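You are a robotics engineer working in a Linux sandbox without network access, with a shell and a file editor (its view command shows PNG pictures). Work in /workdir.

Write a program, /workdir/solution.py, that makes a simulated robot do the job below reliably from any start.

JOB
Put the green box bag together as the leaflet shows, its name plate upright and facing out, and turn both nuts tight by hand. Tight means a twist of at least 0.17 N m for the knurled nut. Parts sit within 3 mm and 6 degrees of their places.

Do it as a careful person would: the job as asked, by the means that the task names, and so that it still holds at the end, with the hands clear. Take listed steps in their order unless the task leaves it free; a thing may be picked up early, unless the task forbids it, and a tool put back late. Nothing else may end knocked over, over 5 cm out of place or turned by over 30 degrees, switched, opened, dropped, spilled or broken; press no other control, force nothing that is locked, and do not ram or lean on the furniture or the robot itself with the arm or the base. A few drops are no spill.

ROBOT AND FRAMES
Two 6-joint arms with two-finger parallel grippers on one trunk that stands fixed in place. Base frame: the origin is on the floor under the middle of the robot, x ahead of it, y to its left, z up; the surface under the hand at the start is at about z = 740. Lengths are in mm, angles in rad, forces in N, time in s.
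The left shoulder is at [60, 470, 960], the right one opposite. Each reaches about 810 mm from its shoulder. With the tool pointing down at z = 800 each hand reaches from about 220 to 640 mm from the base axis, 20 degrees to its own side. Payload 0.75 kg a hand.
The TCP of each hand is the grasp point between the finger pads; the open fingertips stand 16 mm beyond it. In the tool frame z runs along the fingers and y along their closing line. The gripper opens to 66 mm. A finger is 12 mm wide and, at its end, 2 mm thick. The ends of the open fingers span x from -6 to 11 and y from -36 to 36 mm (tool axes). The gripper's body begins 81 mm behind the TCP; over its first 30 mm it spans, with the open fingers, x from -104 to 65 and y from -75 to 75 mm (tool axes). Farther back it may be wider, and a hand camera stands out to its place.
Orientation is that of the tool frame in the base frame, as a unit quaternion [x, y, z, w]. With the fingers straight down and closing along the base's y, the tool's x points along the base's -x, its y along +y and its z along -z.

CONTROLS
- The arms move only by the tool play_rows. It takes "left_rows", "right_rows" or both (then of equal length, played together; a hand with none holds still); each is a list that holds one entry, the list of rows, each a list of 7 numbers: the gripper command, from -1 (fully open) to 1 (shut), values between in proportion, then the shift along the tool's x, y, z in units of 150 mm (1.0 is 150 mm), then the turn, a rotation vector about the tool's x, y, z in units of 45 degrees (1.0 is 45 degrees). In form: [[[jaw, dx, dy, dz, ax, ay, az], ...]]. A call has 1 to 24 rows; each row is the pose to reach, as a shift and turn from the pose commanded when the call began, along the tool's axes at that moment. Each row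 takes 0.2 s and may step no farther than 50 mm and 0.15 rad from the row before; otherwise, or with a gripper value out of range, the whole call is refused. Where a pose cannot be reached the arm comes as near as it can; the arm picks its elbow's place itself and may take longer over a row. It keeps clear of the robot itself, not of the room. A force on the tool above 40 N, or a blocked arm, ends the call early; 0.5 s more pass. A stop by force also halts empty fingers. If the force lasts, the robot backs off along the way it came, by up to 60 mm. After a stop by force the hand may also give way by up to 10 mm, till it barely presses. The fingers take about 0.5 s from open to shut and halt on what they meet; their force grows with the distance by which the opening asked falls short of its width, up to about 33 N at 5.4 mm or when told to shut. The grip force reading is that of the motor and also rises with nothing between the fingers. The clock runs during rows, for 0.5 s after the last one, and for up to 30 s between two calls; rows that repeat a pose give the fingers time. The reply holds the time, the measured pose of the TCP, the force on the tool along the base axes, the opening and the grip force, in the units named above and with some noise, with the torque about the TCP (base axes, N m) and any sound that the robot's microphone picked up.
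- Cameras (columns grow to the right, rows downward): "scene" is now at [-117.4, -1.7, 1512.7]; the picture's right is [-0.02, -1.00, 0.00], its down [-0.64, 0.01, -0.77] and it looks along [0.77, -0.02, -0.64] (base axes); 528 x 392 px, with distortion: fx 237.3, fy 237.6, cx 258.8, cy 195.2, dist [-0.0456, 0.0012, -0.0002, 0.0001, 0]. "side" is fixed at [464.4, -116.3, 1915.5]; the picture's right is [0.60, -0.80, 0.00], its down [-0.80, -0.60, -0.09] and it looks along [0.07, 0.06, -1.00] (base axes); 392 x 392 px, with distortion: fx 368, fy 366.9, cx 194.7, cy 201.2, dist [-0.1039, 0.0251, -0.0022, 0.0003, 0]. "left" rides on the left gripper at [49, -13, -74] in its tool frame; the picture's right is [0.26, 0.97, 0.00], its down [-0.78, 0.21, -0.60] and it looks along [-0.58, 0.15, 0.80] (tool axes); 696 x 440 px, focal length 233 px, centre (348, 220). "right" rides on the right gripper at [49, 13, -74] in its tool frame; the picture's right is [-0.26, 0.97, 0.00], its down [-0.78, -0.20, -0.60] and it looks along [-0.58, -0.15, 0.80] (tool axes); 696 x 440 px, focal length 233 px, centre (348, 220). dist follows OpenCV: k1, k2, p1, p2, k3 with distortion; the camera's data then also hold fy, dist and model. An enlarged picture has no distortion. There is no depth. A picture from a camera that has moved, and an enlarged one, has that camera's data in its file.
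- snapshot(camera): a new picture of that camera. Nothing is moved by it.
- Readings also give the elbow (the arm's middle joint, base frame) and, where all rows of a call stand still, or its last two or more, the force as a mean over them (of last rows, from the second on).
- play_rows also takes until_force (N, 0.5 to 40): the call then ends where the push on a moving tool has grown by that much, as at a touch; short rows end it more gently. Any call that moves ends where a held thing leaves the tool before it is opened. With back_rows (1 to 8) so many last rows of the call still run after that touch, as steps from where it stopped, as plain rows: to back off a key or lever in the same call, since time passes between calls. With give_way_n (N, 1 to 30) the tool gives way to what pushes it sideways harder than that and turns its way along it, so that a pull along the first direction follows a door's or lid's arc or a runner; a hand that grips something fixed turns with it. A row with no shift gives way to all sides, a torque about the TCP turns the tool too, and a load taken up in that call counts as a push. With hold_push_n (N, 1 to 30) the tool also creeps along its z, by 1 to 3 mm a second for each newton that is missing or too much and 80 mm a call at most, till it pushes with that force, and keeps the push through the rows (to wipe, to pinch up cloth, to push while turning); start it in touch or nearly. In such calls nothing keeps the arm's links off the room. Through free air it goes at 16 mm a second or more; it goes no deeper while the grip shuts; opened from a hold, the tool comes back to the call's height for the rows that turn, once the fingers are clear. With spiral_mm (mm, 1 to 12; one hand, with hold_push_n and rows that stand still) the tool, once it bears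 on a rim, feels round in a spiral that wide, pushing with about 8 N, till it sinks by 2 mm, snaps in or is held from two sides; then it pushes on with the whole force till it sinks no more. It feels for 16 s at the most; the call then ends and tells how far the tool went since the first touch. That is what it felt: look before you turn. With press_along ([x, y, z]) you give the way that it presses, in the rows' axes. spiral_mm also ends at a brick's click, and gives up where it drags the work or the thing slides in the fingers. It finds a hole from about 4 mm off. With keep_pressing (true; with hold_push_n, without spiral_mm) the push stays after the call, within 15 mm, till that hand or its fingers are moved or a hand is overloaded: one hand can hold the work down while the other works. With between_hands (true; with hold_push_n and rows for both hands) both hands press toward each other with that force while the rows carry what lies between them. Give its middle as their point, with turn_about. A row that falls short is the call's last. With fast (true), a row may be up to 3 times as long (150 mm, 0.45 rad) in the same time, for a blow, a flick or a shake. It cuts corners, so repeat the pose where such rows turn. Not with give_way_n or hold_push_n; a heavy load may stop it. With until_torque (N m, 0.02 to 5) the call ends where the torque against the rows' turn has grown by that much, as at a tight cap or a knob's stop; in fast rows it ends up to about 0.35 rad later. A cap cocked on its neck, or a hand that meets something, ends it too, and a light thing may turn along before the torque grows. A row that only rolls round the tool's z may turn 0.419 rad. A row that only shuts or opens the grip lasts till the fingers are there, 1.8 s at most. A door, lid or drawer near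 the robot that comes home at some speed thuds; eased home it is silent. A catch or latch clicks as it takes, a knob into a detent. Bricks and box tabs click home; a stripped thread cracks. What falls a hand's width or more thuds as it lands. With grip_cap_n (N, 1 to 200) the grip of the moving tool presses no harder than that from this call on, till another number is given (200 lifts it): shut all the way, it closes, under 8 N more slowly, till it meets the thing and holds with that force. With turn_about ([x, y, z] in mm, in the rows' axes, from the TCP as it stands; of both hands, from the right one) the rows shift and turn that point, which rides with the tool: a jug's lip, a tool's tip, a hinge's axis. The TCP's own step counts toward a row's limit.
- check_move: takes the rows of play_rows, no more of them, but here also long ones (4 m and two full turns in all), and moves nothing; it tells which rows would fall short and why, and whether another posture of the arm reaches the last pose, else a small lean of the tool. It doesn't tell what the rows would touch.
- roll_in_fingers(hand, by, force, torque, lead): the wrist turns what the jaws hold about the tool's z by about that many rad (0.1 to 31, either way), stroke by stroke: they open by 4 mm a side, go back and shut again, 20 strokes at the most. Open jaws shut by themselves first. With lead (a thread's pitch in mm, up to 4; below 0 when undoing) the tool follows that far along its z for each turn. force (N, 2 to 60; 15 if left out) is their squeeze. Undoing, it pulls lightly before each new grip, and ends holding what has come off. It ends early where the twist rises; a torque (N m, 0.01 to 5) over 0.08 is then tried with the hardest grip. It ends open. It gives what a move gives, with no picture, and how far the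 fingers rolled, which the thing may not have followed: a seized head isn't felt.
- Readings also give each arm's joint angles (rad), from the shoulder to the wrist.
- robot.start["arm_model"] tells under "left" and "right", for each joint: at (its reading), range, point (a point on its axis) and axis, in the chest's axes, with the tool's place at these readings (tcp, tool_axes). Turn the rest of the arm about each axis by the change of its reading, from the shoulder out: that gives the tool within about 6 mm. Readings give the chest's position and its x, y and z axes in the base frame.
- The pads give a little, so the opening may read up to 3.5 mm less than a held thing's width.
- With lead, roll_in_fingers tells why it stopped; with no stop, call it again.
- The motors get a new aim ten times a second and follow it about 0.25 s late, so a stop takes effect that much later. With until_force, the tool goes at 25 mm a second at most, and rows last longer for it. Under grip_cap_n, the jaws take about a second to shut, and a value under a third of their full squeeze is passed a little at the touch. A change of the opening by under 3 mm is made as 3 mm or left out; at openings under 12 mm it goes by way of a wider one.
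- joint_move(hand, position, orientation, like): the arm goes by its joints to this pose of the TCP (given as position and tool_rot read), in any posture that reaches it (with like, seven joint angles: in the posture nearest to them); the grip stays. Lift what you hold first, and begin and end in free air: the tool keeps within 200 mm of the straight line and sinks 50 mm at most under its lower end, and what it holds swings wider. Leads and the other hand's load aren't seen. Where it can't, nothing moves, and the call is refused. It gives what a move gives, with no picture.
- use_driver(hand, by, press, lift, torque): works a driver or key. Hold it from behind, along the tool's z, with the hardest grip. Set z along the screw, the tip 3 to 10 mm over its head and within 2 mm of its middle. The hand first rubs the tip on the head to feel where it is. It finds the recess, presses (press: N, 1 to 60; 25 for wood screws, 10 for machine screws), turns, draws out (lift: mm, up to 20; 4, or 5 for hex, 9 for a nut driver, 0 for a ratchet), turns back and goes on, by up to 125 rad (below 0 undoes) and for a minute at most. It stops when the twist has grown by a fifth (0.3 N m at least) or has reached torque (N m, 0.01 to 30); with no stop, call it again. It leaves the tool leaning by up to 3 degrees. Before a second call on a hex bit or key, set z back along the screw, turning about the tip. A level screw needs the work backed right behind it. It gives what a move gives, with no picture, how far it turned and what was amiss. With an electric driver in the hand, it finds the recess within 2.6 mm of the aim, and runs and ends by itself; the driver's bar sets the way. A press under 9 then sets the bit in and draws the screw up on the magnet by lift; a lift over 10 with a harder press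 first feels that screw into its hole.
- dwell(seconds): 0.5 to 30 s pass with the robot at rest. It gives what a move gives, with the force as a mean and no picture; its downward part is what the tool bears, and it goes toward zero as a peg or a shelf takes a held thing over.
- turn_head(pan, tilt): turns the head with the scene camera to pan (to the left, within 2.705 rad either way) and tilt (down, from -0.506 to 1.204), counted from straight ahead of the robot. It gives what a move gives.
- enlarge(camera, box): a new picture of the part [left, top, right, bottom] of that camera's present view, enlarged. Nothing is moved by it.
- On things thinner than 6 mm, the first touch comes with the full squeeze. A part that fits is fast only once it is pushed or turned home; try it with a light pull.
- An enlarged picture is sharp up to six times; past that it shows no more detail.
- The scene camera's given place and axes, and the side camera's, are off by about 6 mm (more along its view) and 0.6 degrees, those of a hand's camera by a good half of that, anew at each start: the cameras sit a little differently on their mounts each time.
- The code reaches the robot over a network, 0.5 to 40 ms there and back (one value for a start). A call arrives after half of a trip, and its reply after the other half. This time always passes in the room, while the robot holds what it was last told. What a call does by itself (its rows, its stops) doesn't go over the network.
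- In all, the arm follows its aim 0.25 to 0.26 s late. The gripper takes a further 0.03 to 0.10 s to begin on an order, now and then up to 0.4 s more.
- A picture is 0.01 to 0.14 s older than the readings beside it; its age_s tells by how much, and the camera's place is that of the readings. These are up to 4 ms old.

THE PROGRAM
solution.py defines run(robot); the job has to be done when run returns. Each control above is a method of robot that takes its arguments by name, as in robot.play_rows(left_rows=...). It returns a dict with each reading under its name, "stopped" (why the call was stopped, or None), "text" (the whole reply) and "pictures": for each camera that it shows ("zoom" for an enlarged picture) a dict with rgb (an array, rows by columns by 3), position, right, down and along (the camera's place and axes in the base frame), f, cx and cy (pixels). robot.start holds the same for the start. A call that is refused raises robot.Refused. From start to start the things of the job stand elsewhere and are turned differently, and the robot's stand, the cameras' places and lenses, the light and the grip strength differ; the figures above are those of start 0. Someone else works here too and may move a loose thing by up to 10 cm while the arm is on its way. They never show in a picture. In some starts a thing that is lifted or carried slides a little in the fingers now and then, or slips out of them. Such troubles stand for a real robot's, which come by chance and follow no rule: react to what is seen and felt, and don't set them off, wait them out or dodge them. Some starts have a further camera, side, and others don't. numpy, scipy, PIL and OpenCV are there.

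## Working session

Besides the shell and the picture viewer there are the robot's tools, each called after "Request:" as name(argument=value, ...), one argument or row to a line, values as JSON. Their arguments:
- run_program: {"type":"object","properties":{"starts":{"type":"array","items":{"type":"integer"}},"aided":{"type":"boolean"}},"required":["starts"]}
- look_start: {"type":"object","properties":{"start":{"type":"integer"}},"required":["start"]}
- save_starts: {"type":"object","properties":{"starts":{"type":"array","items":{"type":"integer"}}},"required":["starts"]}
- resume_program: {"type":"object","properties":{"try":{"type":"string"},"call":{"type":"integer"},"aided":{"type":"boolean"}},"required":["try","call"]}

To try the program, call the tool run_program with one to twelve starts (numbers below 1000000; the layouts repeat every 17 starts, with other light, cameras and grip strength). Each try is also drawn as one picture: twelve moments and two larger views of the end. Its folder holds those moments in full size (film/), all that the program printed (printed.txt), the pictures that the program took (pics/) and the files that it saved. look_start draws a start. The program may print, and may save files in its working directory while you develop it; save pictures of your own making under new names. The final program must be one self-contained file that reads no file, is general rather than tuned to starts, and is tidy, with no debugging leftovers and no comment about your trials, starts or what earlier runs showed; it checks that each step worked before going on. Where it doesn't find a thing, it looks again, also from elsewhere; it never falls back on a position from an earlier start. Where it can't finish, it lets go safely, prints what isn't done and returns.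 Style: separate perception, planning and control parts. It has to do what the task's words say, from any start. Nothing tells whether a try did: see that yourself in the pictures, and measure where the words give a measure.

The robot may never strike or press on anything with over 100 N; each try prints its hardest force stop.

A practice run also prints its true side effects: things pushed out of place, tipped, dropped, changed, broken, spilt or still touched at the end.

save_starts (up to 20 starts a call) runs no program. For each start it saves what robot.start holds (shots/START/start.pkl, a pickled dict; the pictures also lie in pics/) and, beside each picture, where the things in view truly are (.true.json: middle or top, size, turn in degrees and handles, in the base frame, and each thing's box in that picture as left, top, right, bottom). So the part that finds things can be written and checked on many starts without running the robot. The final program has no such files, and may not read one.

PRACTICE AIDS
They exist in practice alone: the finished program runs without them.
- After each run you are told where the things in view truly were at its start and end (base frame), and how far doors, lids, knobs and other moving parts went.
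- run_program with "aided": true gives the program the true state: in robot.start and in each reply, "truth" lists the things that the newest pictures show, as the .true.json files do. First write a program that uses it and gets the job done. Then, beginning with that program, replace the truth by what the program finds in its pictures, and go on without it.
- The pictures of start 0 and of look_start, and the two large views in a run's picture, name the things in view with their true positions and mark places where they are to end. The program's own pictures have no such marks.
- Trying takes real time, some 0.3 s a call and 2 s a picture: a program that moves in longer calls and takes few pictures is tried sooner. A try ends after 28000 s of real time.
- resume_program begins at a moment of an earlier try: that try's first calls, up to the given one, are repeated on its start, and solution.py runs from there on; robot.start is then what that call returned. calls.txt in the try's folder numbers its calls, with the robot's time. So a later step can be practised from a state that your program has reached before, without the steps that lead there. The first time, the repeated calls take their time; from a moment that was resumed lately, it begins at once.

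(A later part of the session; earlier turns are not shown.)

```bash
cd /workdir && cat src/k_*.py src/m_*.py
```

```text
# =============================================================================
# Control: the arms
# =============================================================================

class Setback(Exception):
    """A move or a step didn't work out."""


class Link:
    """Calls the robot, and hands each reply's readings to the world."""

    def __init__(self, robot, world):
        self.robot, self.world, self.last = robot, world, robot.start
        self._read(robot.start)

    def _read(self, reply):
        self.last = reply
        for hand in HANDS:
            q = np.delete(reply[hand + "_joint angles"], 2)
            slope = jacobian(hand, q)[:3]
            miss = reply[hand + "_position"] - forward(hand, q)[:3, 3]
            q = q + slope.T @ np.linalg.solve(slope @ slope.T + 150 ** 2 * np.eye(3), miss)
            self.world.read(hand, q, reply[hand + "_finger_gap"])

    def call(self, control, **arguments):
        try:
            reply = getattr(self.robot, control)(**arguments)
        except self.robot.Refused as refusal:
            raise Setback(f"{control} was refused: {refusal}") from refusal
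        if "left_joint angles" in reply:
            self._read(reply)
        return reply


class Arm:
    """The joints stop short of their command by their friction. That is made up for, and a pose is met best when
    every joint comes in from the same side each time."""

    FRICTION = np.array([2.3, 14, 4.5, 2.7, 2, 3.4]) / 1000
    RUN_UP = np.array([16, 20, 12, 22, 14, 22]) / 1000
    EASE_IN = (0.3, 0.55, 0.75, 0.88, 0.96, 1.0)

    def __init__(self, link, world, hand):
        self.link, self.world, self.hand = link, world, hand
        self.command, self.opening = world.joints[hand], WIDEST
        self.sag, self.side = np.array([0, 18, 7, 0, 2, 0]) / 1000, np.ones(6)

    @property
    def tool(self):
        return self.world.place(self.hand)

    @property
    def gap(self):
        return self.world.gap[self.hand]

    @property
    def twist(self):
        """The torque with which the wrist, pointing down, turns clockwise."""
        return self.link.last[self.hand + "_moment"][2]

    def _rows(self, commands):
        start = inverse(forward(self.hand, self.command))
        steps = [step_between(np.eye(4), start @ forward(self.hand, q)) for q in commands]
        jaw = 1 - 2 * self.opening / WIDEST
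        return {self.hand + "_rows": [[[jaw, *(s[:3] / 150).tolist(), *(s[3:] / (45 * DEG)).tolist()] for s in steps]]}

    def _play(self, commands, **options):
        for first in range(0, len(commands), 24):
            part = commands[first:first + 24]
            reply = self.link.call("play_rows", **self._rows(part), **options)
            self.command = part[-1]
            if reply["stopped"] or np.abs(self.world.joints[self.hand] - self.command).max() > 0.15:
                self.command = self.world.joints[self.hand]
                raise Setback(f"the {self.hand} arm was stopped: {reply['stopped']}")

    def _aim(self):
        """The joint angles that the present command is meant to give."""
        return self.command + self.sag - self.FRICTION * self.side

    def _commands(self, joints):
        """Commands that bring the joints to these angles one after another, in spite of sag and friction."""
        commands, before = [], self._aim()
        for q in joints:
            turning = (q - before) * self.side < -0.002
            self.side = np.where(turning, -self.side, self.side)
            before = np.where((q - before) * self.side > 0, q, before)
            commands.append(q - self.sag + self.FRICTION * self.side)
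        return commands

    def _learn(self, rate):
        self.sag = self.sag + rate * (self.world.joints[self.hand] - self._aim())

    def _paced(self, path, pace):
        """Rows along a path of joint angles, starting and ending gently."""
        fine = np.vstack([np.linspace(a, b, int(np.abs(b - a).max() / 0.04) + 2) for a, b in zip(path, path[1:])])
        tools = [forward(self.hand, q) for q in fine]
        steps = np.array([step_between(a, b) for a, b in zip(tools, tools[1:])])
        time = np.r_[0, np.cumsum(np.maximum(norm(steps[:, :3]), 290 * norm(steps[:, 3:])) / pace + 1e-9)]
        count = int(np.ceil(time[-1])) + 2
        rates = np.minimum(np.minimum(np.arange(1, count + 1), np.arange(count, 0, -1)), 3)
        rates = rates if 3 * time[-1] <= 1.05 * rates.sum() else np.insert(rates, count // 2, 3)
        at = np.cumsum(rates) / rates.sum() * time[-1]
        return list(np.array([np.interp(at, time, joint) for joint in fine.T]).T)

    def follow(self, path, pace=30.0, free=True):
        self._play(self._commands(self._paced(path, pace)))
        if free:
            self._learn(0.6)

    def line(self, *goals, pace=8.0):
        """Goes straight to one pose after another."""
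        start = self.world.tool_at(self.hand, self._aim())
        tools = [start]
        for a, b in zip((start, *goals), goals):
            step = step_between(a, b)
            count = int(max(norm(step[:3]), 200 * norm(step[3:])) / 15) + 1
            tools += [nudged(a, step * (k + 1) / count) for k in range(count)]
        self.follow([self.world.joints_for(self.hand, tool) for tool in tools], pace, free=False)

    def sink(self, goal):
        """Goes straight down to a pose, and makes up for it where the joints stop a little short."""
        self.line(goal, pace=5)
        for _ in range(2):
            if 1.2 < self.tool[2, 3] - goal[2, 3] < 6:
                self._learn(0.8)
                self.line(goal, pace=5)

    def rise(self, by, pace=8.0):
        self.line(raised(self.world.tool_at(self.hand, self._aim()), by), pace=pace)

    def press(self, force, level):
        """Sinks in small steps until the tool is down at a level and pushes with a force; tells whether it does."""
        for _ in range(25):
            push = self.link.last[self.hand + "_ft_force"][2]
            if push > force * (1 if self.tool[2, 3] < level + 2.5 else 2.5):
                return True
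            self.rise(-1.5, 1.5)
        return False

    def rolled_to(self, angle):
        """The roll that brings the wrist to an angle from the middle of its range."""
        return angle + SIDE[self.hand] * self.command[5]

    def roll(self, angle, sink=0.0, step=0.14, **options):
        """Turns the tool about its own axis, sinking a little on the way; tells whether it got all the way round."""
        change = np.linalg.solve(jacobian(self.hand, self._aim()), [0, 0, -sink, 0, 0, 0])
        change[5] -= SIDE[self.hand] * angle
        count = int(abs(angle) / step) + 1
        commands = self.command + np.outer(np.arange(1, count + 1) / count, change)
        slack = (self.world.joints[self.hand] - self.command) * [1, 1, 1, 1, 1, 0]
        try:
            for part in np.array_split(commands, int(abs(angle) / 2.9) + 1):
                self._play(part, **options)
        except Setback:
            self._play([self.command - slack])
            return False
        return True

    def unwind(self):
        """Takes the twist off the wrist."""
        self._play([np.r_[self.command[:5], self.world.joints[self.hand][5]]] * 2)

    def travel(self, goal):
        self.follow(Surroundings(self.world, self.hand).route(goal, max(self.gap, self.opening)))

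    def jump(self, q):
        """Goes by its joints through free air; this also tells the robot the command outright."""
        tool = forward(self.hand, q)
        self.link.call("joint_move", hand=self.hand, position=tool[:3, 3].tolist(),
                       orientation=Rotation.from_matrix(tool[:3, :3]).as_quat().tolist(), like=np.insert(q, 2, 0).tolist())
        self.command = q

    def miss(self, goal, points, along):
        """How far points that ride on the tool are from where they should be: across a direction, and along it."""
        off = apply(self.tool, points) - apply(goal, points)
        return norm(off - np.outer(off @ along, along)).max(), np.abs(off @ along).max()

    def settle(self, goal, points, along, tolerance, tries=10):
        """Comes in along a direction, again and again, until the points (tool frame) are where the goal has them."""
        q = self.world.joints_for(self.hand, goal)
        back = self.world.joints_for(self.hand, pose(-12 * along) @ goal)
        side = np.where(q - back < -0.003, -1.0, 1.0)
        run_up = back - side * self.RUN_UP
        for k in range(tries):
            self._play(self._commands(self._paced([self._aim(), back], 20) + [run_up]
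                                      + [run_up + (q - run_up) * share for share in self.EASE_IN]))
            across, short = self.miss(goal, points, along)
            self._learn(0.85 if across > 2 or short > 3 else 0.4)
            if max(across / tolerance, short / 1.2) < 1 + 0.1 * k:
                return True
        return False

    def open_to(self, opening):
        self.opening = min(opening, WIDEST)
        self._play([self.command] * 3)

    def shut(self, force):
        self.opening = 0.0
        self._play([self.command] * 5, grip_cap_n=force)


# =============================================================================
# The job
# =============================================================================

WORK_PLACE = pose((264, 12, TABLE), rot_z(-90 * DEG))
VIEWS = (((300, 230, 1040), -35), ((420, 300, 1020), -85), ((330, 90, 1020), 10))
ATTEMPTS = 6


def in_work_place(name, place):
    points = apply(inverse(WORK_PLACE) @ place, kind_of(name).shape.cloud)
    return (np.abs(points[:, :2]) < (165, 95)).all(1).any()


class Job:
    def __init__(self, robot):
        self.world = World(np.eye(4))
        self.link = Link(robot, self.world)
        self.link.call("turn_head", pan=0.0, tilt=0.8)
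        scene = self.link.call("snapshot", camera="scene")["pictures"]["scene"]
        self.eyes = Eyes(self.link, self.world, dict(robot.start["pictures"], scene=scene))
        self.world.put("scene camera", self.eyes.whole["scene"].given, spread(6, 6, 0.6, 0.6))
        self.hands = {name: Hand(self.link, self.world, self.eyes, name) for name in HANDS}
        self.tried = []

    # --- finding things -------------------------------------------------------------------------------------

    def look_round(self, wanted=None):
        """Looks at the table from above with each free hand, until a wanted thing is found."""
        for hand in self.hands.values():
            side = SIDE[hand.name]
            for place, yaw in VIEWS:
                if not hand.part and not (wanted and self.world.knows(wanted)):
                    hand.arm.travel(pose(np.multiply(place, (1, side, 1)), pointing_down(side * yaw * DEG, 10 * DEG)))
                    self.eyes.look_about(hand.name)
            hand.park()

    def survey(self):
        for hand in self.hands.values():
            hand.arm.jump(HOME[hand.name])
        self.eyes.review_table()
        self.look_round()

    def locate(self, name):
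        """Brings the whole table up to date, and makes sure of the bag and of one part."""
        world = self.world
        self.eyes.review_table()
        for wanted in ("bag", name):
            if not world.knows(wanted):
                self.look_round(wanted)
            if not world.knows(wanted):
                raise Setback(f"the {wanted} isn't found")
        twin = name.replace("1", "2")
        if name != twin and all(world.knows(one) and world.parent[one] is None for one in (name, twin)):
            if world.place(name)[1, 3] < world.place(twin)[1, 3]:
                world.swap(name, twin)

    # --- moving things --------------------------------------------------------------------------------------

    def _holder_of(self, name):
        return next((hand for hand in self.hands.values() if hand.part == name), None)

    def _take(self, name, carry):
        if not carry.hand:
            raise Setback(f"no way is found to move the {name}")
        self.tried.append((carry.hand, carry.grip))
        self.hands[carry.hand].take(name, carry.grip)
        self.tried.clear()
        return self.hands[carry.hand]

    def _planner(self, name):
        """A grip that has failed twice isn't tried again."""
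        return Planner(self.world, name, [one for one in self.tried if self.tried.count(one) > 1])

    def _move(self, name, carry):
        hand = self._take(name, carry)
        hand.set_down(carry.goal)
        hand.park()

    def bring_bag(self):
        """Clears the place where both arms reach well, and sets the bag there."""
        world = self.world
        self.locate("bag")
        if self._holder_of("bag"):
            self._holder_of("bag").set_down(WORK_PLACE)
            return self.clear_hands()
        off = step_between(world.place("bag"), WORK_PLACE)
        if norm(off[:3]) < 25 and abs(off[5]) < 8 * DEG:
            return
        for name in world.things():
            if name in SEATS and not world.in_bag(name) and in_work_place(name, world.place(name)):
                planner, saved = self._planner(name), world.snapshot()
                world.local["bag"] = WORK_PLACE
                carry = planner.relay(in_work_place)
                world.restore(saved)
                self._move(name, carry)
        self._move("bag", self._planner("bag").to_one_of([WORK_PLACE]))

    def pick_up(self, name):
        """Takes a part in a grip that can seat it, if need be by way of another place on the table."""
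        carry = self._planner(name).to_seat(self.world.place(name))
        if not carry.hand:
            self._move(name, self._planner(name).relay())
            carry = self._planner(name).to_seat(self.world.place(name))
        return self._take(name, carry)

    def clear_hands(self):
        for hand in self.hands.values():
            hand.back_off()

    # --- the steps ------------------------------------------------------------------------------------------

    def _height_in_bag(self, name, camera):
        """How far above its seat a camera shows a part, or None if it doesn't show it there."""
        seen = self.eyes.look(camera, ["bag", name], None if camera == "scene" else self.eyes.outline([name]))
        return self.world.local[name][2, 3] - SEATS[name][2, 3] if name in seen else None

    def check_seated(self, name, hand):
        """Makes sure that a part is down in its seat, and presses it there if it sticks."""
        world = self.world
        for _ in range(3):
            near = None if hand.at_home() else self._height_in_bag(name, hand.name)
            hand.park()
            height = self._height_in_bag(name, "scene")
            if height is None and near is None:
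                world.shake(name, spread(0.5, 9, 2, 0))
                height = self._height_in_bag(name, "scene")
            height = near if height is None else height
            if height is None:
                world.forget(name)
                raise Setback(f"the {name} isn't in its place")
            if height < 2.8:
                return
            hand.press_on(name, [fit_of(name).top], 12.0)
            world.put(name, SEATS[name], spread(0.7, 1.5, 0.7, 0.5), "bag")
            hand.withdraw(name)
        raise Setback(f"the {name} sticks above its place")

    def _nearer_hand(self, name):
        return self.hands["left" if seat_of(self.world, name)[1, 3] > 0 else "right"]

    def fit(self, name):
        self.locate(name)
        hand = self._holder_of(name)
        if not self.world.in_bag(name):
            hand = hand or self.pick_up(name)
            (ThreadStart if name in NUTS else Insertion)(hand).run()
        hand = hand or self._nearer_hand(name)
        if name in NUTS:
            NutTurning(hand, name).run_down()
            hand.park()
        else:
            self.check_seated(name, hand)

    def tighten(self, nut):
        """One hand turns the nut, while the other keeps the bag from turning along."""
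        self.locate(nut)
        hand = self._nearer_hand(nut)
        helper, turning = self.hands[other(hand.name)], NutTurning(hand, nut)
        turning.come()
        helper.steady_bag(nut)
        turning.tighten()
        helper.arm.open_to(WIDEST)
        helper.withdraw("handle")
        self.clear_hands()

    def persist(self, step, *arguments):
        for attempt in range(ATTEMPTS):
            try:
                if attempt:
                    self.clear_hands()
                return step(*arguments)
            except Setback as setback:
                print(f"Setback: {setback}")
        raise Setback("no attempts are left")

    def run(self):
        self.persist(self.survey)
        self.persist(self.bring_bag)
        for name in SEATS:
            self.persist(self.fit, name)
        for nut in NUTS:
            self.persist(self.tighten, nut)


def run(robot):
    Job(robot).run()
```

```bash
cd /workdir && cat src/l_*.py; cat dev.py; cat t9.py
```

```text
# =============================================================================
# Control: what a hand does with a part
# =============================================================================

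HOME = {hand: backward(hand, pose((200, 620 * side, 1050), pointing_down(0.3 * side))) for hand, side in SIDE.items()}
GENTLE_GRIP, TURNING_GRIP, FULL_GRIP = 9, 15, 200


class Hand:
    def __init__(self, link, world, eyes, name):
        self.link, self.world, self.eyes, self.name = link, world, eyes, name
        self.arm, self.part, self.grip = Arm(link, world, name), None, None

    def at_home(self):
        return np.abs(self.world.joints[self.name] - HOME[self.name]).max() < 0.1

    def park(self):
        if not self.at_home():
            self.arm.travel(self.world.tool_at(self.name, HOME[self.name]))
            self.arm.jump(HOME[self.name])

    def tool_for(self, place):
        """The tool's pose that has the held part at a place."""
        return place @ inverse(self.world.relative(self.name, self.part))

    def underside(self):
        """The held part's lower corners, in the tool frame."""
        shape = kind_of(self.part).shape
        return apply(self.world.relative(self.name, self.part), box(*zip(shape.low[:2], shape.high[:2]), (0,)))

    def see(self, name, also=()):
        if name not in self.eyes.look(self.name, [name], also=also):
            raise Setback(f"the {self.name} hand doesn't see the {name}")

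    def holds(self, grip):
        return grip.width - 4.5 - 10 * grip.pinch.soft < self.arm.gap < grip.width + 2.5 and self.arm.gap > 1

    def check_hold(self):
        if not self.holds(self.grip):
            raise Setback(f"the {self.name} hand has no proper hold of the {self.part}")

    def _lift(self):
        """How high a part is lifted before it goes anywhere; the bag droops in the fingers."""
        return LIFT + (22 if self.part == "bag" else 4)

    def _check_load(self):
        self.check_hold()
        if self.part != "bag":
            self.see(self.part)

    def _note_hold(self):
        """The pads have centred the part and squared it up."""
        frame = self.world.relative(self.name, self.part) @ self.grip.pinch.frame
        across = frame[:3, 1] * np.sign(frame[1, 1])
        squared = pose(frame[:3, 3] * [1, 0, 1], turn(np.cross(across, Y)) @ frame[:3, :3])
        self.world.put(self.part, squared @ inverse(self.grip.pinch.frame), np.full(6, 1e-3), self.name)
        self.world.shake(self.part, np.array([1.2, 0.4, 1.0, 0.015, 0.025, 0.015]), self.arm.tool @ pose(PAD))
        if self.grip.pinch.soft:
            self.world.shapes[self.part] = lining_shape(round(2 * self.arm.gap + 2) / 2)

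    def take(self, part, grip):
        world, arm = self.world, self.arm

        def tool(height=0.0):
            return raised(world.place(part) @ grip.tool, height)

        shape = kind_of(part).shape
        depth = apply(world.place(part), shape.points)[:, 2].max() - apply(tool(), FINGER_TIP)[:, 2].min()
        planned = world.place(part)
        arm.open_to(WIDEST)
        arm.travel(tool(depth + 25))
        self.see(part)
        if norm(step_between(planned, world.place(part))[:3]) > 12:
            raise Setback(f"the {part} has been moved")
        arm.open_to(grip.opening)
        for _ in range(3):
            arm.settle(tool(depth + 4), FINGER_TIP[:4], -UP, 0.8)
            self.see(part)
            miss = arm.miss(tool(depth + 4), FINGER_TIP[:4], -UP)[0]
            if miss < 1.2:
                break
        if miss > 3:
            raise Setback(f"the {self.name} hand doesn't get to the {part}")
        arm.sink(tool())
        arm.shut(GENTLE_GRIP if grip.pinch.soft else FULL_GRIP)
        self.part, self.grip = part, grip
        self.check_hold()
        self._note_hold()
        arm.line(raised(tool(), self._lift()), pace=6)
        self._check_load()

    def release(self, opening):
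        self.arm.open_to(opening)
        self.world.shapes[self.part], self.part = kind_of(self.part).shape, None

    def withdraw(self, part):
        """Rises until the fingers are clear of a part."""
        top = apply(self.world.place(part), kind_of(part).shape.points)[:, 2].max()
        tips = apply(self.arm.tool, FINGER_TIP)[:, 2].min()
        self.arm.line(raised(self.arm.tool, max(top - tips, 0) + 20))
        self.arm.open_to(WIDEST)

    def set_down(self, goal):
        part = self.part
        self.arm.travel(self.tool_for(raised(goal, self._lift())))
        self._check_load()
        self.arm.settle(self.tool_for(raised(goal, self._lift() - 25)), self.underside(), -UP, 2.0, tries=4)
        self.arm.line(self.tool_for(raised(goal, -1.5)), pace=3)
        place = self.world.place(part)
        self.release(self.grip.parting)
        self.world.put(part, pose((*place[:2, 3], TABLE), rot_z(yaw_of(place))), spread(2.5, 0.1, 0.1, 1.5))
        self.withdraw(part)
        self.eyes.look(self.name, [part])

    def press_on(self, part, spots, force):
        """Presses on a part with shut fingertips, and stays there."""
        cost, tool = pressing_pose(self.world, self.name, part, spots)
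        if cost == np.inf:
            raise Setback(f"the {self.name} hand has no room to press on the {part}")
        self.arm.shut(GENTLE_GRIP)
        self.arm.travel(raised(tool, 45))
        self.arm.settle(raised(tool, 25), FINGER_TIP[:4], -UP, 1.0, tries=5)
        self.arm.sink(raised(tool, 3))
        if not self.arm.press(force, tool[2, 3]):
            raise Setback(f"the {self.name} hand doesn't meet the {part}")

    def steady_bag(self, nut):
        """Takes hold of the bag by its handle, on the side that is far from a nut."""
        cost, tool = steadying_pose(self.world, self.name, nut)
        if cost == np.inf:
            raise Setback(f"the {self.name} hand has no room to hold the bag")
        aim = inverse(self.world.place("handle")) @ tool
        self.arm.open_to(WIDEST)
        self.arm.travel(raised(tool, 50))
        self.see("handle", also=["bag"])
        self.arm.settle(raised(self.world.place("handle") @ aim, 12), FINGER_TIP[:4], -UP, 1.0, tries=5)
        self.arm.sink(self.world.place("handle") @ aim)
        self.arm.shut(GENTLE_GRIP)
        if not 8 < self.arm.gap < 17:
            raise Setback(f"the {self.name} hand has no proper hold of the handle")

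    def back_off(self):
        """After a setback: gets clear of things. A part that has left the fingers counts as lost."""
        if self.part and not self.holds(self.grip):
            self.world.forget(self.part)
            self.release(min(self.arm.gap + 12, WIDEST))
        elif not self.part and self.arm.opening == 0 and self.arm.gap > 3:
            self.arm.open_to(self.arm.gap + 12)
        if not self.at_home():
            self.park()
        if not self.part:
            self.arm.open_to(WIDEST)


# =============================================================================
# Control: putting a part in
# =============================================================================

class Insertion:
    """Brings the part that a hand holds to its seat."""

    def __init__(self, hand):
        self.hand, self.arm, self.world, self.eyes = hand, hand.arm, hand.world, hand.eyes
        self.part, self.fit, self.turned = hand.part, fit_of(hand.part), np.eye(4)

    def tool(self, height):
        return self.hand.tool_for(raised(seat_of(self.world, self.part), height) @ self.turned)

    def height(self):
        """How far the held part is above its seat."""
        return apply(inverse(seat_of(self.world, self.part)) @ self.arm.tool, self.hand.underside())[:, 2].mean()

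    def sight(self):
        """Measures the held part and what it goes into."""
        self.hand.check_hold()
        shape = kind_of(self.part).shape
        mouth = apply(raised(seat_of(self.world, self.part), self.fit.entry),
                      box(*zip(shape.low[:2] - 15, shape.high[:2] + 15), (0,)))
        points = np.vstack([self.eyes.outline([self.part]), mouth])
        names = list(dict.fromkeys(["bag", *self.fit.hosts, self.part]))
        seen = self.eyes.look("scene", names, points) | self.eyes.look(self.hand.name, names, points)
        if not {self.part, "bag"} <= seen:
            raise Setback(f"the {self.part} and the bag are not both in sight")

    def line_up(self, stages):
        """Brings the held part to the first of some tool poses by sight, coming in toward the second."""
        for _ in range(4):
            start, end = stages()[:2]
            along = unit(step_between(start, end)[:3])
            self.arm.settle(start, self.hand.underside(), along, 0.6)
            self.sight()
            across, short = self.arm.miss(stages()[0], self.hand.underside(), along)
            if across < 0.9 and short < 1.6:
                break
        if across > 3:
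            raise Setback(f"the {self.part} can't be lined up with its place")

    def after_touch(self):
        self.world.shake("bag", spread(0.8, 0, 0, 0.3))
        self.world.shake(self.part, np.array([0.3, 0.1, 0.3, 0.005, 0.015, 0.005]), self.arm.tool @ pose(PAD))

    def _stages(self, corner):
        seat = seat_of(self.world, self.part)
        return [self.hand.tool_for(seat @ stage) for stage in lead_in(self.part, self.turned, corner)]

    def _steadiness(self, corner):
        """A stroke is steadiest when the shoulder keeps sinking and the elbow is well bent."""
        first, last = (self.world.joints_for(self.hand.name, tool) for tool in self._stages(corner)[:2])
        return min(last[1] - first[1], 0.005) / 0.01 + 2 * min(first[2], 1.0)

    def _sinks_to(self, tool, pace, slack):
        self.arm.line(tool, pace=pace)
        corners = self.hand.underside()
        return (apply(self.arm.tool, corners) - apply(tool, corners))[:, 2].mean() < slack

    def _engage(self):
        """Brings the part a little way in; tells whether it went."""
        corner = max(box(BOTH, BOTH, (0,))[:, :2], key=self._steadiness)
        self.line_up(lambda: self._stages(corner))
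        went = all(self._sinks_to(tool, 1.5, 4.0) for tool in self._stages(corner)[1:])
        self.after_touch()
        if went:
            self.sight()
        return went and self.height() < lead_in(self.part, self.turned, corner)[-1][2, 3] + 4.5

    def _slide_home(self):
        """Takes the part down as far as the fingers have room; tells whether it went."""
        last = Planner(self.world, self.part).release_height(self.hand.name, self.tool(0), self.hand.grip.parting)
        last = self.fit.entry / 3 if last is None else last
        heights = np.arange(last, max(self.fit.entry - 25, last + 1), 22)[::-1]
        return all(self._sinks_to(self.tool(height), 5, 6.0) for height in heights)

    def run(self):
        hand, planner = self.hand, Planner(self.world, self.part)
        carry = planner.seating(hand.name, hand.grip, self.world.relative(self.part, hand.name))
        carry = carry if carry.hand else planner.seating(hand.name, hand.grip)
        if not carry.hand:
            raise Setback(f"the {hand.name} hand can't bring the {self.part} to its place")
        self.turned = carry.goal
        self.arm.travel(self.tool(self.fit.entry + 20))
        for _ in range(4):
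            self.sight()
            if self._engage() and self._slide_home():
                hand.release(hand.grip.parting)
                self.world.put(self.part, SEATS[self.part], spread(0.7, 1.5, 0.7, 0.5), "bag")
                return hand.withdraw(self.part)
            self.after_touch()
            self.arm.line(self.tool(self.fit.entry + 15))
        raise Setback(f"the {self.part} doesn't go in")


# =============================================================================
# Control: the nuts
# =============================================================================

STROKE, NUT_OPENING = 5.6, 37.0
STROKE_SINKS = THREAD_PITCH * STROKE / (2 * np.pi)
SNUG, ENOUGH_TWIST, TIGHT = 0.08, 0.22, 0.34  # N m as read, of which about 0.03 is the wrist's own friction


def wound_back(world, hand, tool):
    """The turn about the upright that puts the wrist, with the tool pointing down, at the start of a stroke."""
    return pose(axes=rot_z(STROKE / 2 - SIDE[hand] * world.joints_for(hand, tool)[5]))


class ThreadStart(Insertion):
    """Sets the nut that a hand holds on its stud, and gives it its first turn."""

    def _takes(self):
        self.line_up(lambda: [self.tool(self.fit.entry + 3), self.tool(0)])
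        self.arm.line(self.tool(self.fit.entry - 4), pace=1.5)
        turned = self.height() < self.fit.entry - 0.3 and self.arm.roll(STROKE, STROKE_SINKS, until_torque=SNUG)
        self.after_touch()
        self.sight()
        return turned and self.height() < self.fit.entry - 1.3

    def run(self):
        self.turned = wound_back(self.world, self.hand.name, self.tool(0))
        self.arm.travel(self.tool(self.fit.entry + 20))
        for _ in range(3):
            self.sight()
            if self._takes():
                height = self.height()
                self.arm.rise(3)
                self.hand.release(NUT_OPENING)
                return self.world.put(self.part, raised(SEATS[self.part], height), spread(0.3, 1, 0.3, 0.1), "bag")
            self.arm.roll(self.arm.rolled_to(-STROKE / 2), -STROKE_SINKS)
            self.arm.line(self.tool(self.fit.entry + 15))
        raise Setback(f"the thread doesn't take the {self.part}")


class NutTurning:
    """Turns a nut that is on its stud."""

    def __init__(self, hand, nut):
        self.hand, self.nut, self.arm, self.world = hand, nut, hand.arm, hand.world
        self.light, self.firm = (Grip(kind_of(nut).pinches[0], 0.0, False, on_axis) for on_axis in (True, False))

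    def _tool(self, grip):
        place = self.world.place(self.nut)
        return place @ wound_back(self.world, self.hand.name, place @ grip.tool) @ grip.tool

    def _look(self):
        """Brass hardly shows on brass; the nut's place also follows from the parts round it."""
        self.world.shake("bag", spread(1.5, 0, 0, 0.7))
        near = [self.nut.replace("nut", "washer"), "handle", "rim"]
        if not self.hand.eyes.look(self.hand.name, [self.nut], also=near):
            self.hand.see("bag")

    def _get_round(self, grip):
        """Brings the open fingers down round the nut."""
        self.arm.open_to(NUT_OPENING)
        self.arm.settle(raised(self._tool(grip), 22), FINGER_TIP[:4], -UP, 1.0)
        self.arm.sink(self._tool(grip))

    def come(self):
        if self.hand.at_home():
            self.arm.travel(raised(self._tool(self.firm), 45))
            self._look()
            self._get_round(self.firm)

    def _take_anew(self, grip, force, aside, deeper):
        """Opens, winds the wrist back, and takes the nut by its knurl, within so much aside and so much deeper."""
        self.arm.open_to(NUT_OPENING)
        self.arm.roll(self.arm.rolled_to(-STROKE / 2), step=0.41)
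        for attempt in range(4):
            self._look()
            x, y, z = (inverse(self.arm.tool) @ self._tool(grip))[:3, 3]
            if abs(x) < aside + 0.5 * attempt and abs(y) < 3.5 and -deeper < z < 2.5:
                self.arm.shut(force)
                break
            self._get_round(grip)
        if not self.hand.holds(grip):
            raise Setback(f"the {self.hand.name} hand has no proper hold of the {self.nut}")

    def _let_go(self):
        self.arm.open_to(NUT_OPENING)
        self.hand.withdraw(self.nut)

    def run_down(self):
        """Turns the nut lightly, stroke by stroke, until it bears on its washer."""
        self.come()
        for _ in range(12):
            self._take_anew(self.light, TURNING_GRIP, 3.0, 5.5)
            free = self.arm.roll(STROKE, STROKE_SINKS, until_torque=SNUG)
            self.world.local[self.nut] = raised(self.world.local[self.nut], -STROKE_SINKS * (1 if free else 0.5))
            self.world.shake(self.nut, spread(0, 0.4, 0, 0))
            if not free and self.world.local[self.nut][2, 3] < SEATS[self.nut][2, 3] + 2.8:
                return self._let_go()
        raise Setback(f"the {self.nut} doesn't run down")

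    def _turn_firmly(self):
        """Turns on in small steps until the nut is tight or the fingers slip; returns the twists on the way."""
        self._take_anew(self.firm, FULL_GRIP, 1.3, 3.8)
        twists, turned = [0.0], 0.0
        while turned < 1.2 and twists[-1] < TIGHT and (max(twists) < ENOUGH_TWIST or twists[-1] > max(twists) - 0.1):
            step = 0.035 if twists[-1] > 0.13 else 0.07
            self.arm.roll(step)
            twists, turned = twists + [self.arm.twist], turned + step
        self.arm.unwind()
        return np.array(twists)

    def tighten(self):
        """The twist may rise and fall before the nut is home, so only a high one is believed at once. A grip that is
        too weak for that has to give enough twist several times over."""
        stalls = 0
        for _ in range(14):
            twists = self._turn_firmly()
            stalls = stalls + 1 if (twists[1:] + twists[:-1]).max() / 2 >= ENOUGH_TWIST else 0
            if twists[-1] >= TIGHT or stalls == 4:
                return self._let_go()
        raise Setback(f"the {self.nut} doesn't get tight")
import glob,json,pickle,sys,time,os
import numpy as np, cv2
from PIL import Image
np.set_printoptions(precision=2,suppress=True,linewidth=170)
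def load_src(g,upto='y'):
    for f in sorted(glob.glob('/workdir/src/*.py')):
        if os.path.basename(f)[0]<=upto: exec(compile(open(f).read(),f,'exec'),g)
def rundir(run): return glob.glob(f'/workdir/runs/{run}' if '_' in run else f'/workdir/runs/{run}_*')[0]
def picdata(run,n):
    f=n if isinstance(n,str) else glob.glob(rundir(run)+f'/pics/{n:03d}_*.png')[0]
    d=json.load(open(f[:-4]+'.json'));d['rgb']=np.array(Image.open(f).convert('RGB'));return d
def dots(im,px,col,scale,r=1.0):
    for p in px: cv2.circle(im,tuple(int(round(v*16)) for v in np.clip((p+.5)*scale-.5,-999,9999)),int(16*r),col,-1,cv2.LINE_AA,4)
def overlay(world,picture,names,scale=1.5,rot=True,text=''):
    im=cv2.resize(np.clip(picture.smooth,0,255).astype(np.uint8),None,fx=scale,fy=scale,interpolation=cv2.INTER_CUBIC)
    for n in names:
        if n not in world.local: continue
        e=world.edges(picture,n)
        if not len(e): continue
        s,x=e.profiles(4);good=(s*np.exp(-.5*(x/1.4)**2)).max(1)>0.15
        dots(im,e.pixels[good],(0,255,255),scale);dots(im,e.pixels[~good],(255,0,255),scale)
    if rot and picture.camera!='scene camera': im=np.ascontiguousarray(im[::-1,::-1])
    cv2.putText(im,text,(4,14),0,.5,(255,255,0),1)
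    return im
def sheet(ims,out='/workdir/pics/m.png',cols=2):
    w=max(i.shape[1] for i in ims);h=max(i.shape[0] for i in ims)
    M=np.zeros((h*((len(ims)+cols-1)//cols),w*cols,3),np.uint8)
    for k,i in enumerate(ims): M[k//cols*h:k//cols*h+i.shape[0],k%cols*w:k%cols*w+i.shape[1]]=i
    Image.fromarray(M).save(out)
def layout(s):
    T={}
    for f in glob.glob(f'/workdir/shots/{s%17}/pics/*.true.json'):
        for t in json.load(open(f))['things']: T[(t['name'],tuple(t['centre']))]=t
    return list(T.values())
class Run:
    """logged run: pictures by call number, measurements"""
    def __init__(s,run,g):
        s.dir=rundir(run);s.g=g;d=pickle.load(open(s.dir+'/dev.pkl','rb'));s.log=d['log'];s.meas=d['meas']
        s.calls=[k for k,(n,a,r) in enumerate(s.log) if n in('snapshot','enlarge')]
        s.files=[f for f in sorted(glob.glob(s.dir+'/pics/*.png'),key=lambda f:int(os.path.basename(f).split('_')[0])) if not os.path.basename(f).startswith('000_')]
        s.files=s.files[len(s.files)-len(s.calls):]
    def data(s,call):
        call=max(c for c in s.calls if c<=call);n,a,r=s.log[call];d=dict(list(r['pictures'].values())[0])
        d['rgb']=np.array(Image.open(s.files[s.calls.index(call)]).convert('RGB'));return a['camera'],d
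    def picture(s,call): return s.g['Picture'](*s.data(call))
    def world(s,m,after=False):
        M=s.meas[m];w=s.g['World'](np.eye(4));st=M['before']
        w.restore((M['after'] if after else st[:3])+(np.diag(st[3].astype(float)) if st[3].ndim==1 else st[3].astype(float),));w.joints=dict(M['joints']);w.gap=dict(M['gap']);w.shapes['lining']=s.g['lining_shape'](round(M.get('lw',61),1));return w
    def show(s,m,scale=1.0,after=True,names=None):
        M=s.meas[m];return overlay(s.world(m,after),s.picture(M['call']),names or [M['name']],scale,text=f"m{m} c{M['call']} {M['name']} {M['share']}"[:34])
# offline planning test on truth layouts
from dev import *
load_src(globals(),'j')
HOME = {hand: backward(hand, pose((200, 620 * side, 1050), pointing_down(0.3 * side))) for hand, side in SIDE.items()}
NAME={'box bag':'bag','panel holder':'holder','rim rest':'rest','bag lining':'lining','bag handle':'handle','knurled nut':'nut','leather washer':'washer'}
def truth_world(s):
    w=World(np.eye(4))
    for h in HANDS: w.read(h,HOME[h],66)
    L=layout(s)
    if s==13: L.append(dict(name='panel holder',centre=[612,208],yaw=-70))
    if s==14: L.append(dict(name='panel holder',centre=[600,373],yaw=-101))
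    for t in sorted(L,key=lambda t:-t['centre'][1]):
        n=NAME.get(t['name'])
        if not n: continue
        if n in('nut','washer'): n+=' 1' if n+' 1' not in w.local else ' 2'
        T=pose((t['centre'][0]+4*(n=='bag'),t['centre'][1],TABLE),rot_z(t['yaw']*DEG));w.put(n,T,spread(1,1,1,1))
        for p,o in STOCK.get(n,{}).items(): w.put(p,T@o,spread(1,1,1,1))
    return w
def d(c): return f"{c.hand[0]}{c.grip.lean/DEG:.0f}:{c.cost:.1f}" if c.hand else 'NONE'
if __name__=='__main__':
  for s in map(int,sys.argv[1:]):
    w=truth_world(s);t=time.time();out=[]
    WORK=pose((300,0,TABLE),rot_z(-90*DEG));bag0=w.place('bag')
    def zone(n,T):
        p=apply(inverse(WORK)@T,kind_of(n).shape.cloud);return bool(((np.abs(p[:,0])<110+55)&(np.abs(p[:,1])<40+55)).any())
    for n in SEATS:
        if n in w.local and zone(n,w.place(n)):
            P=Planner(w,n);w.local['bag']=WORK;c=P.relay(zone);w.local['bag']=bag0
            out.append(f"clear {n} {d(c)}")
            if c.hand: w.local[n]=c.goal
    c=Planner(w,'bag').to_one_of([WORK]);out.append('bag '+d(c));w.local['bag']=WORK
    for n in SEATS:
        if n not in w.local: out.append(n+' ?');continue
        P=Planner(w,n);c=P.to_seat(w.place(n));o=f"{n[:3]} "
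        if not c.hand and n[:3] not in('div','mir','pla'):
            r=P.relay();o+=f"R({d(r)} {r.goal[:2,3].astype(int) if r.hand else ''}) "
            if r.hand: c=P.to_seat(r.goal)
        out.append(o+d(c)+(f" h{P.release_height(c.hand,seat_of(w,n)@c.goal@c.grip.tool,c.grip.parting):.0f}" if c.hand else ''))
        w.put(n,SEATS[n],spread(1,1,1,1),'bag')
    print(s,f'{time.time()-t:.0f}s',' | '.join(out),flush=True)
```

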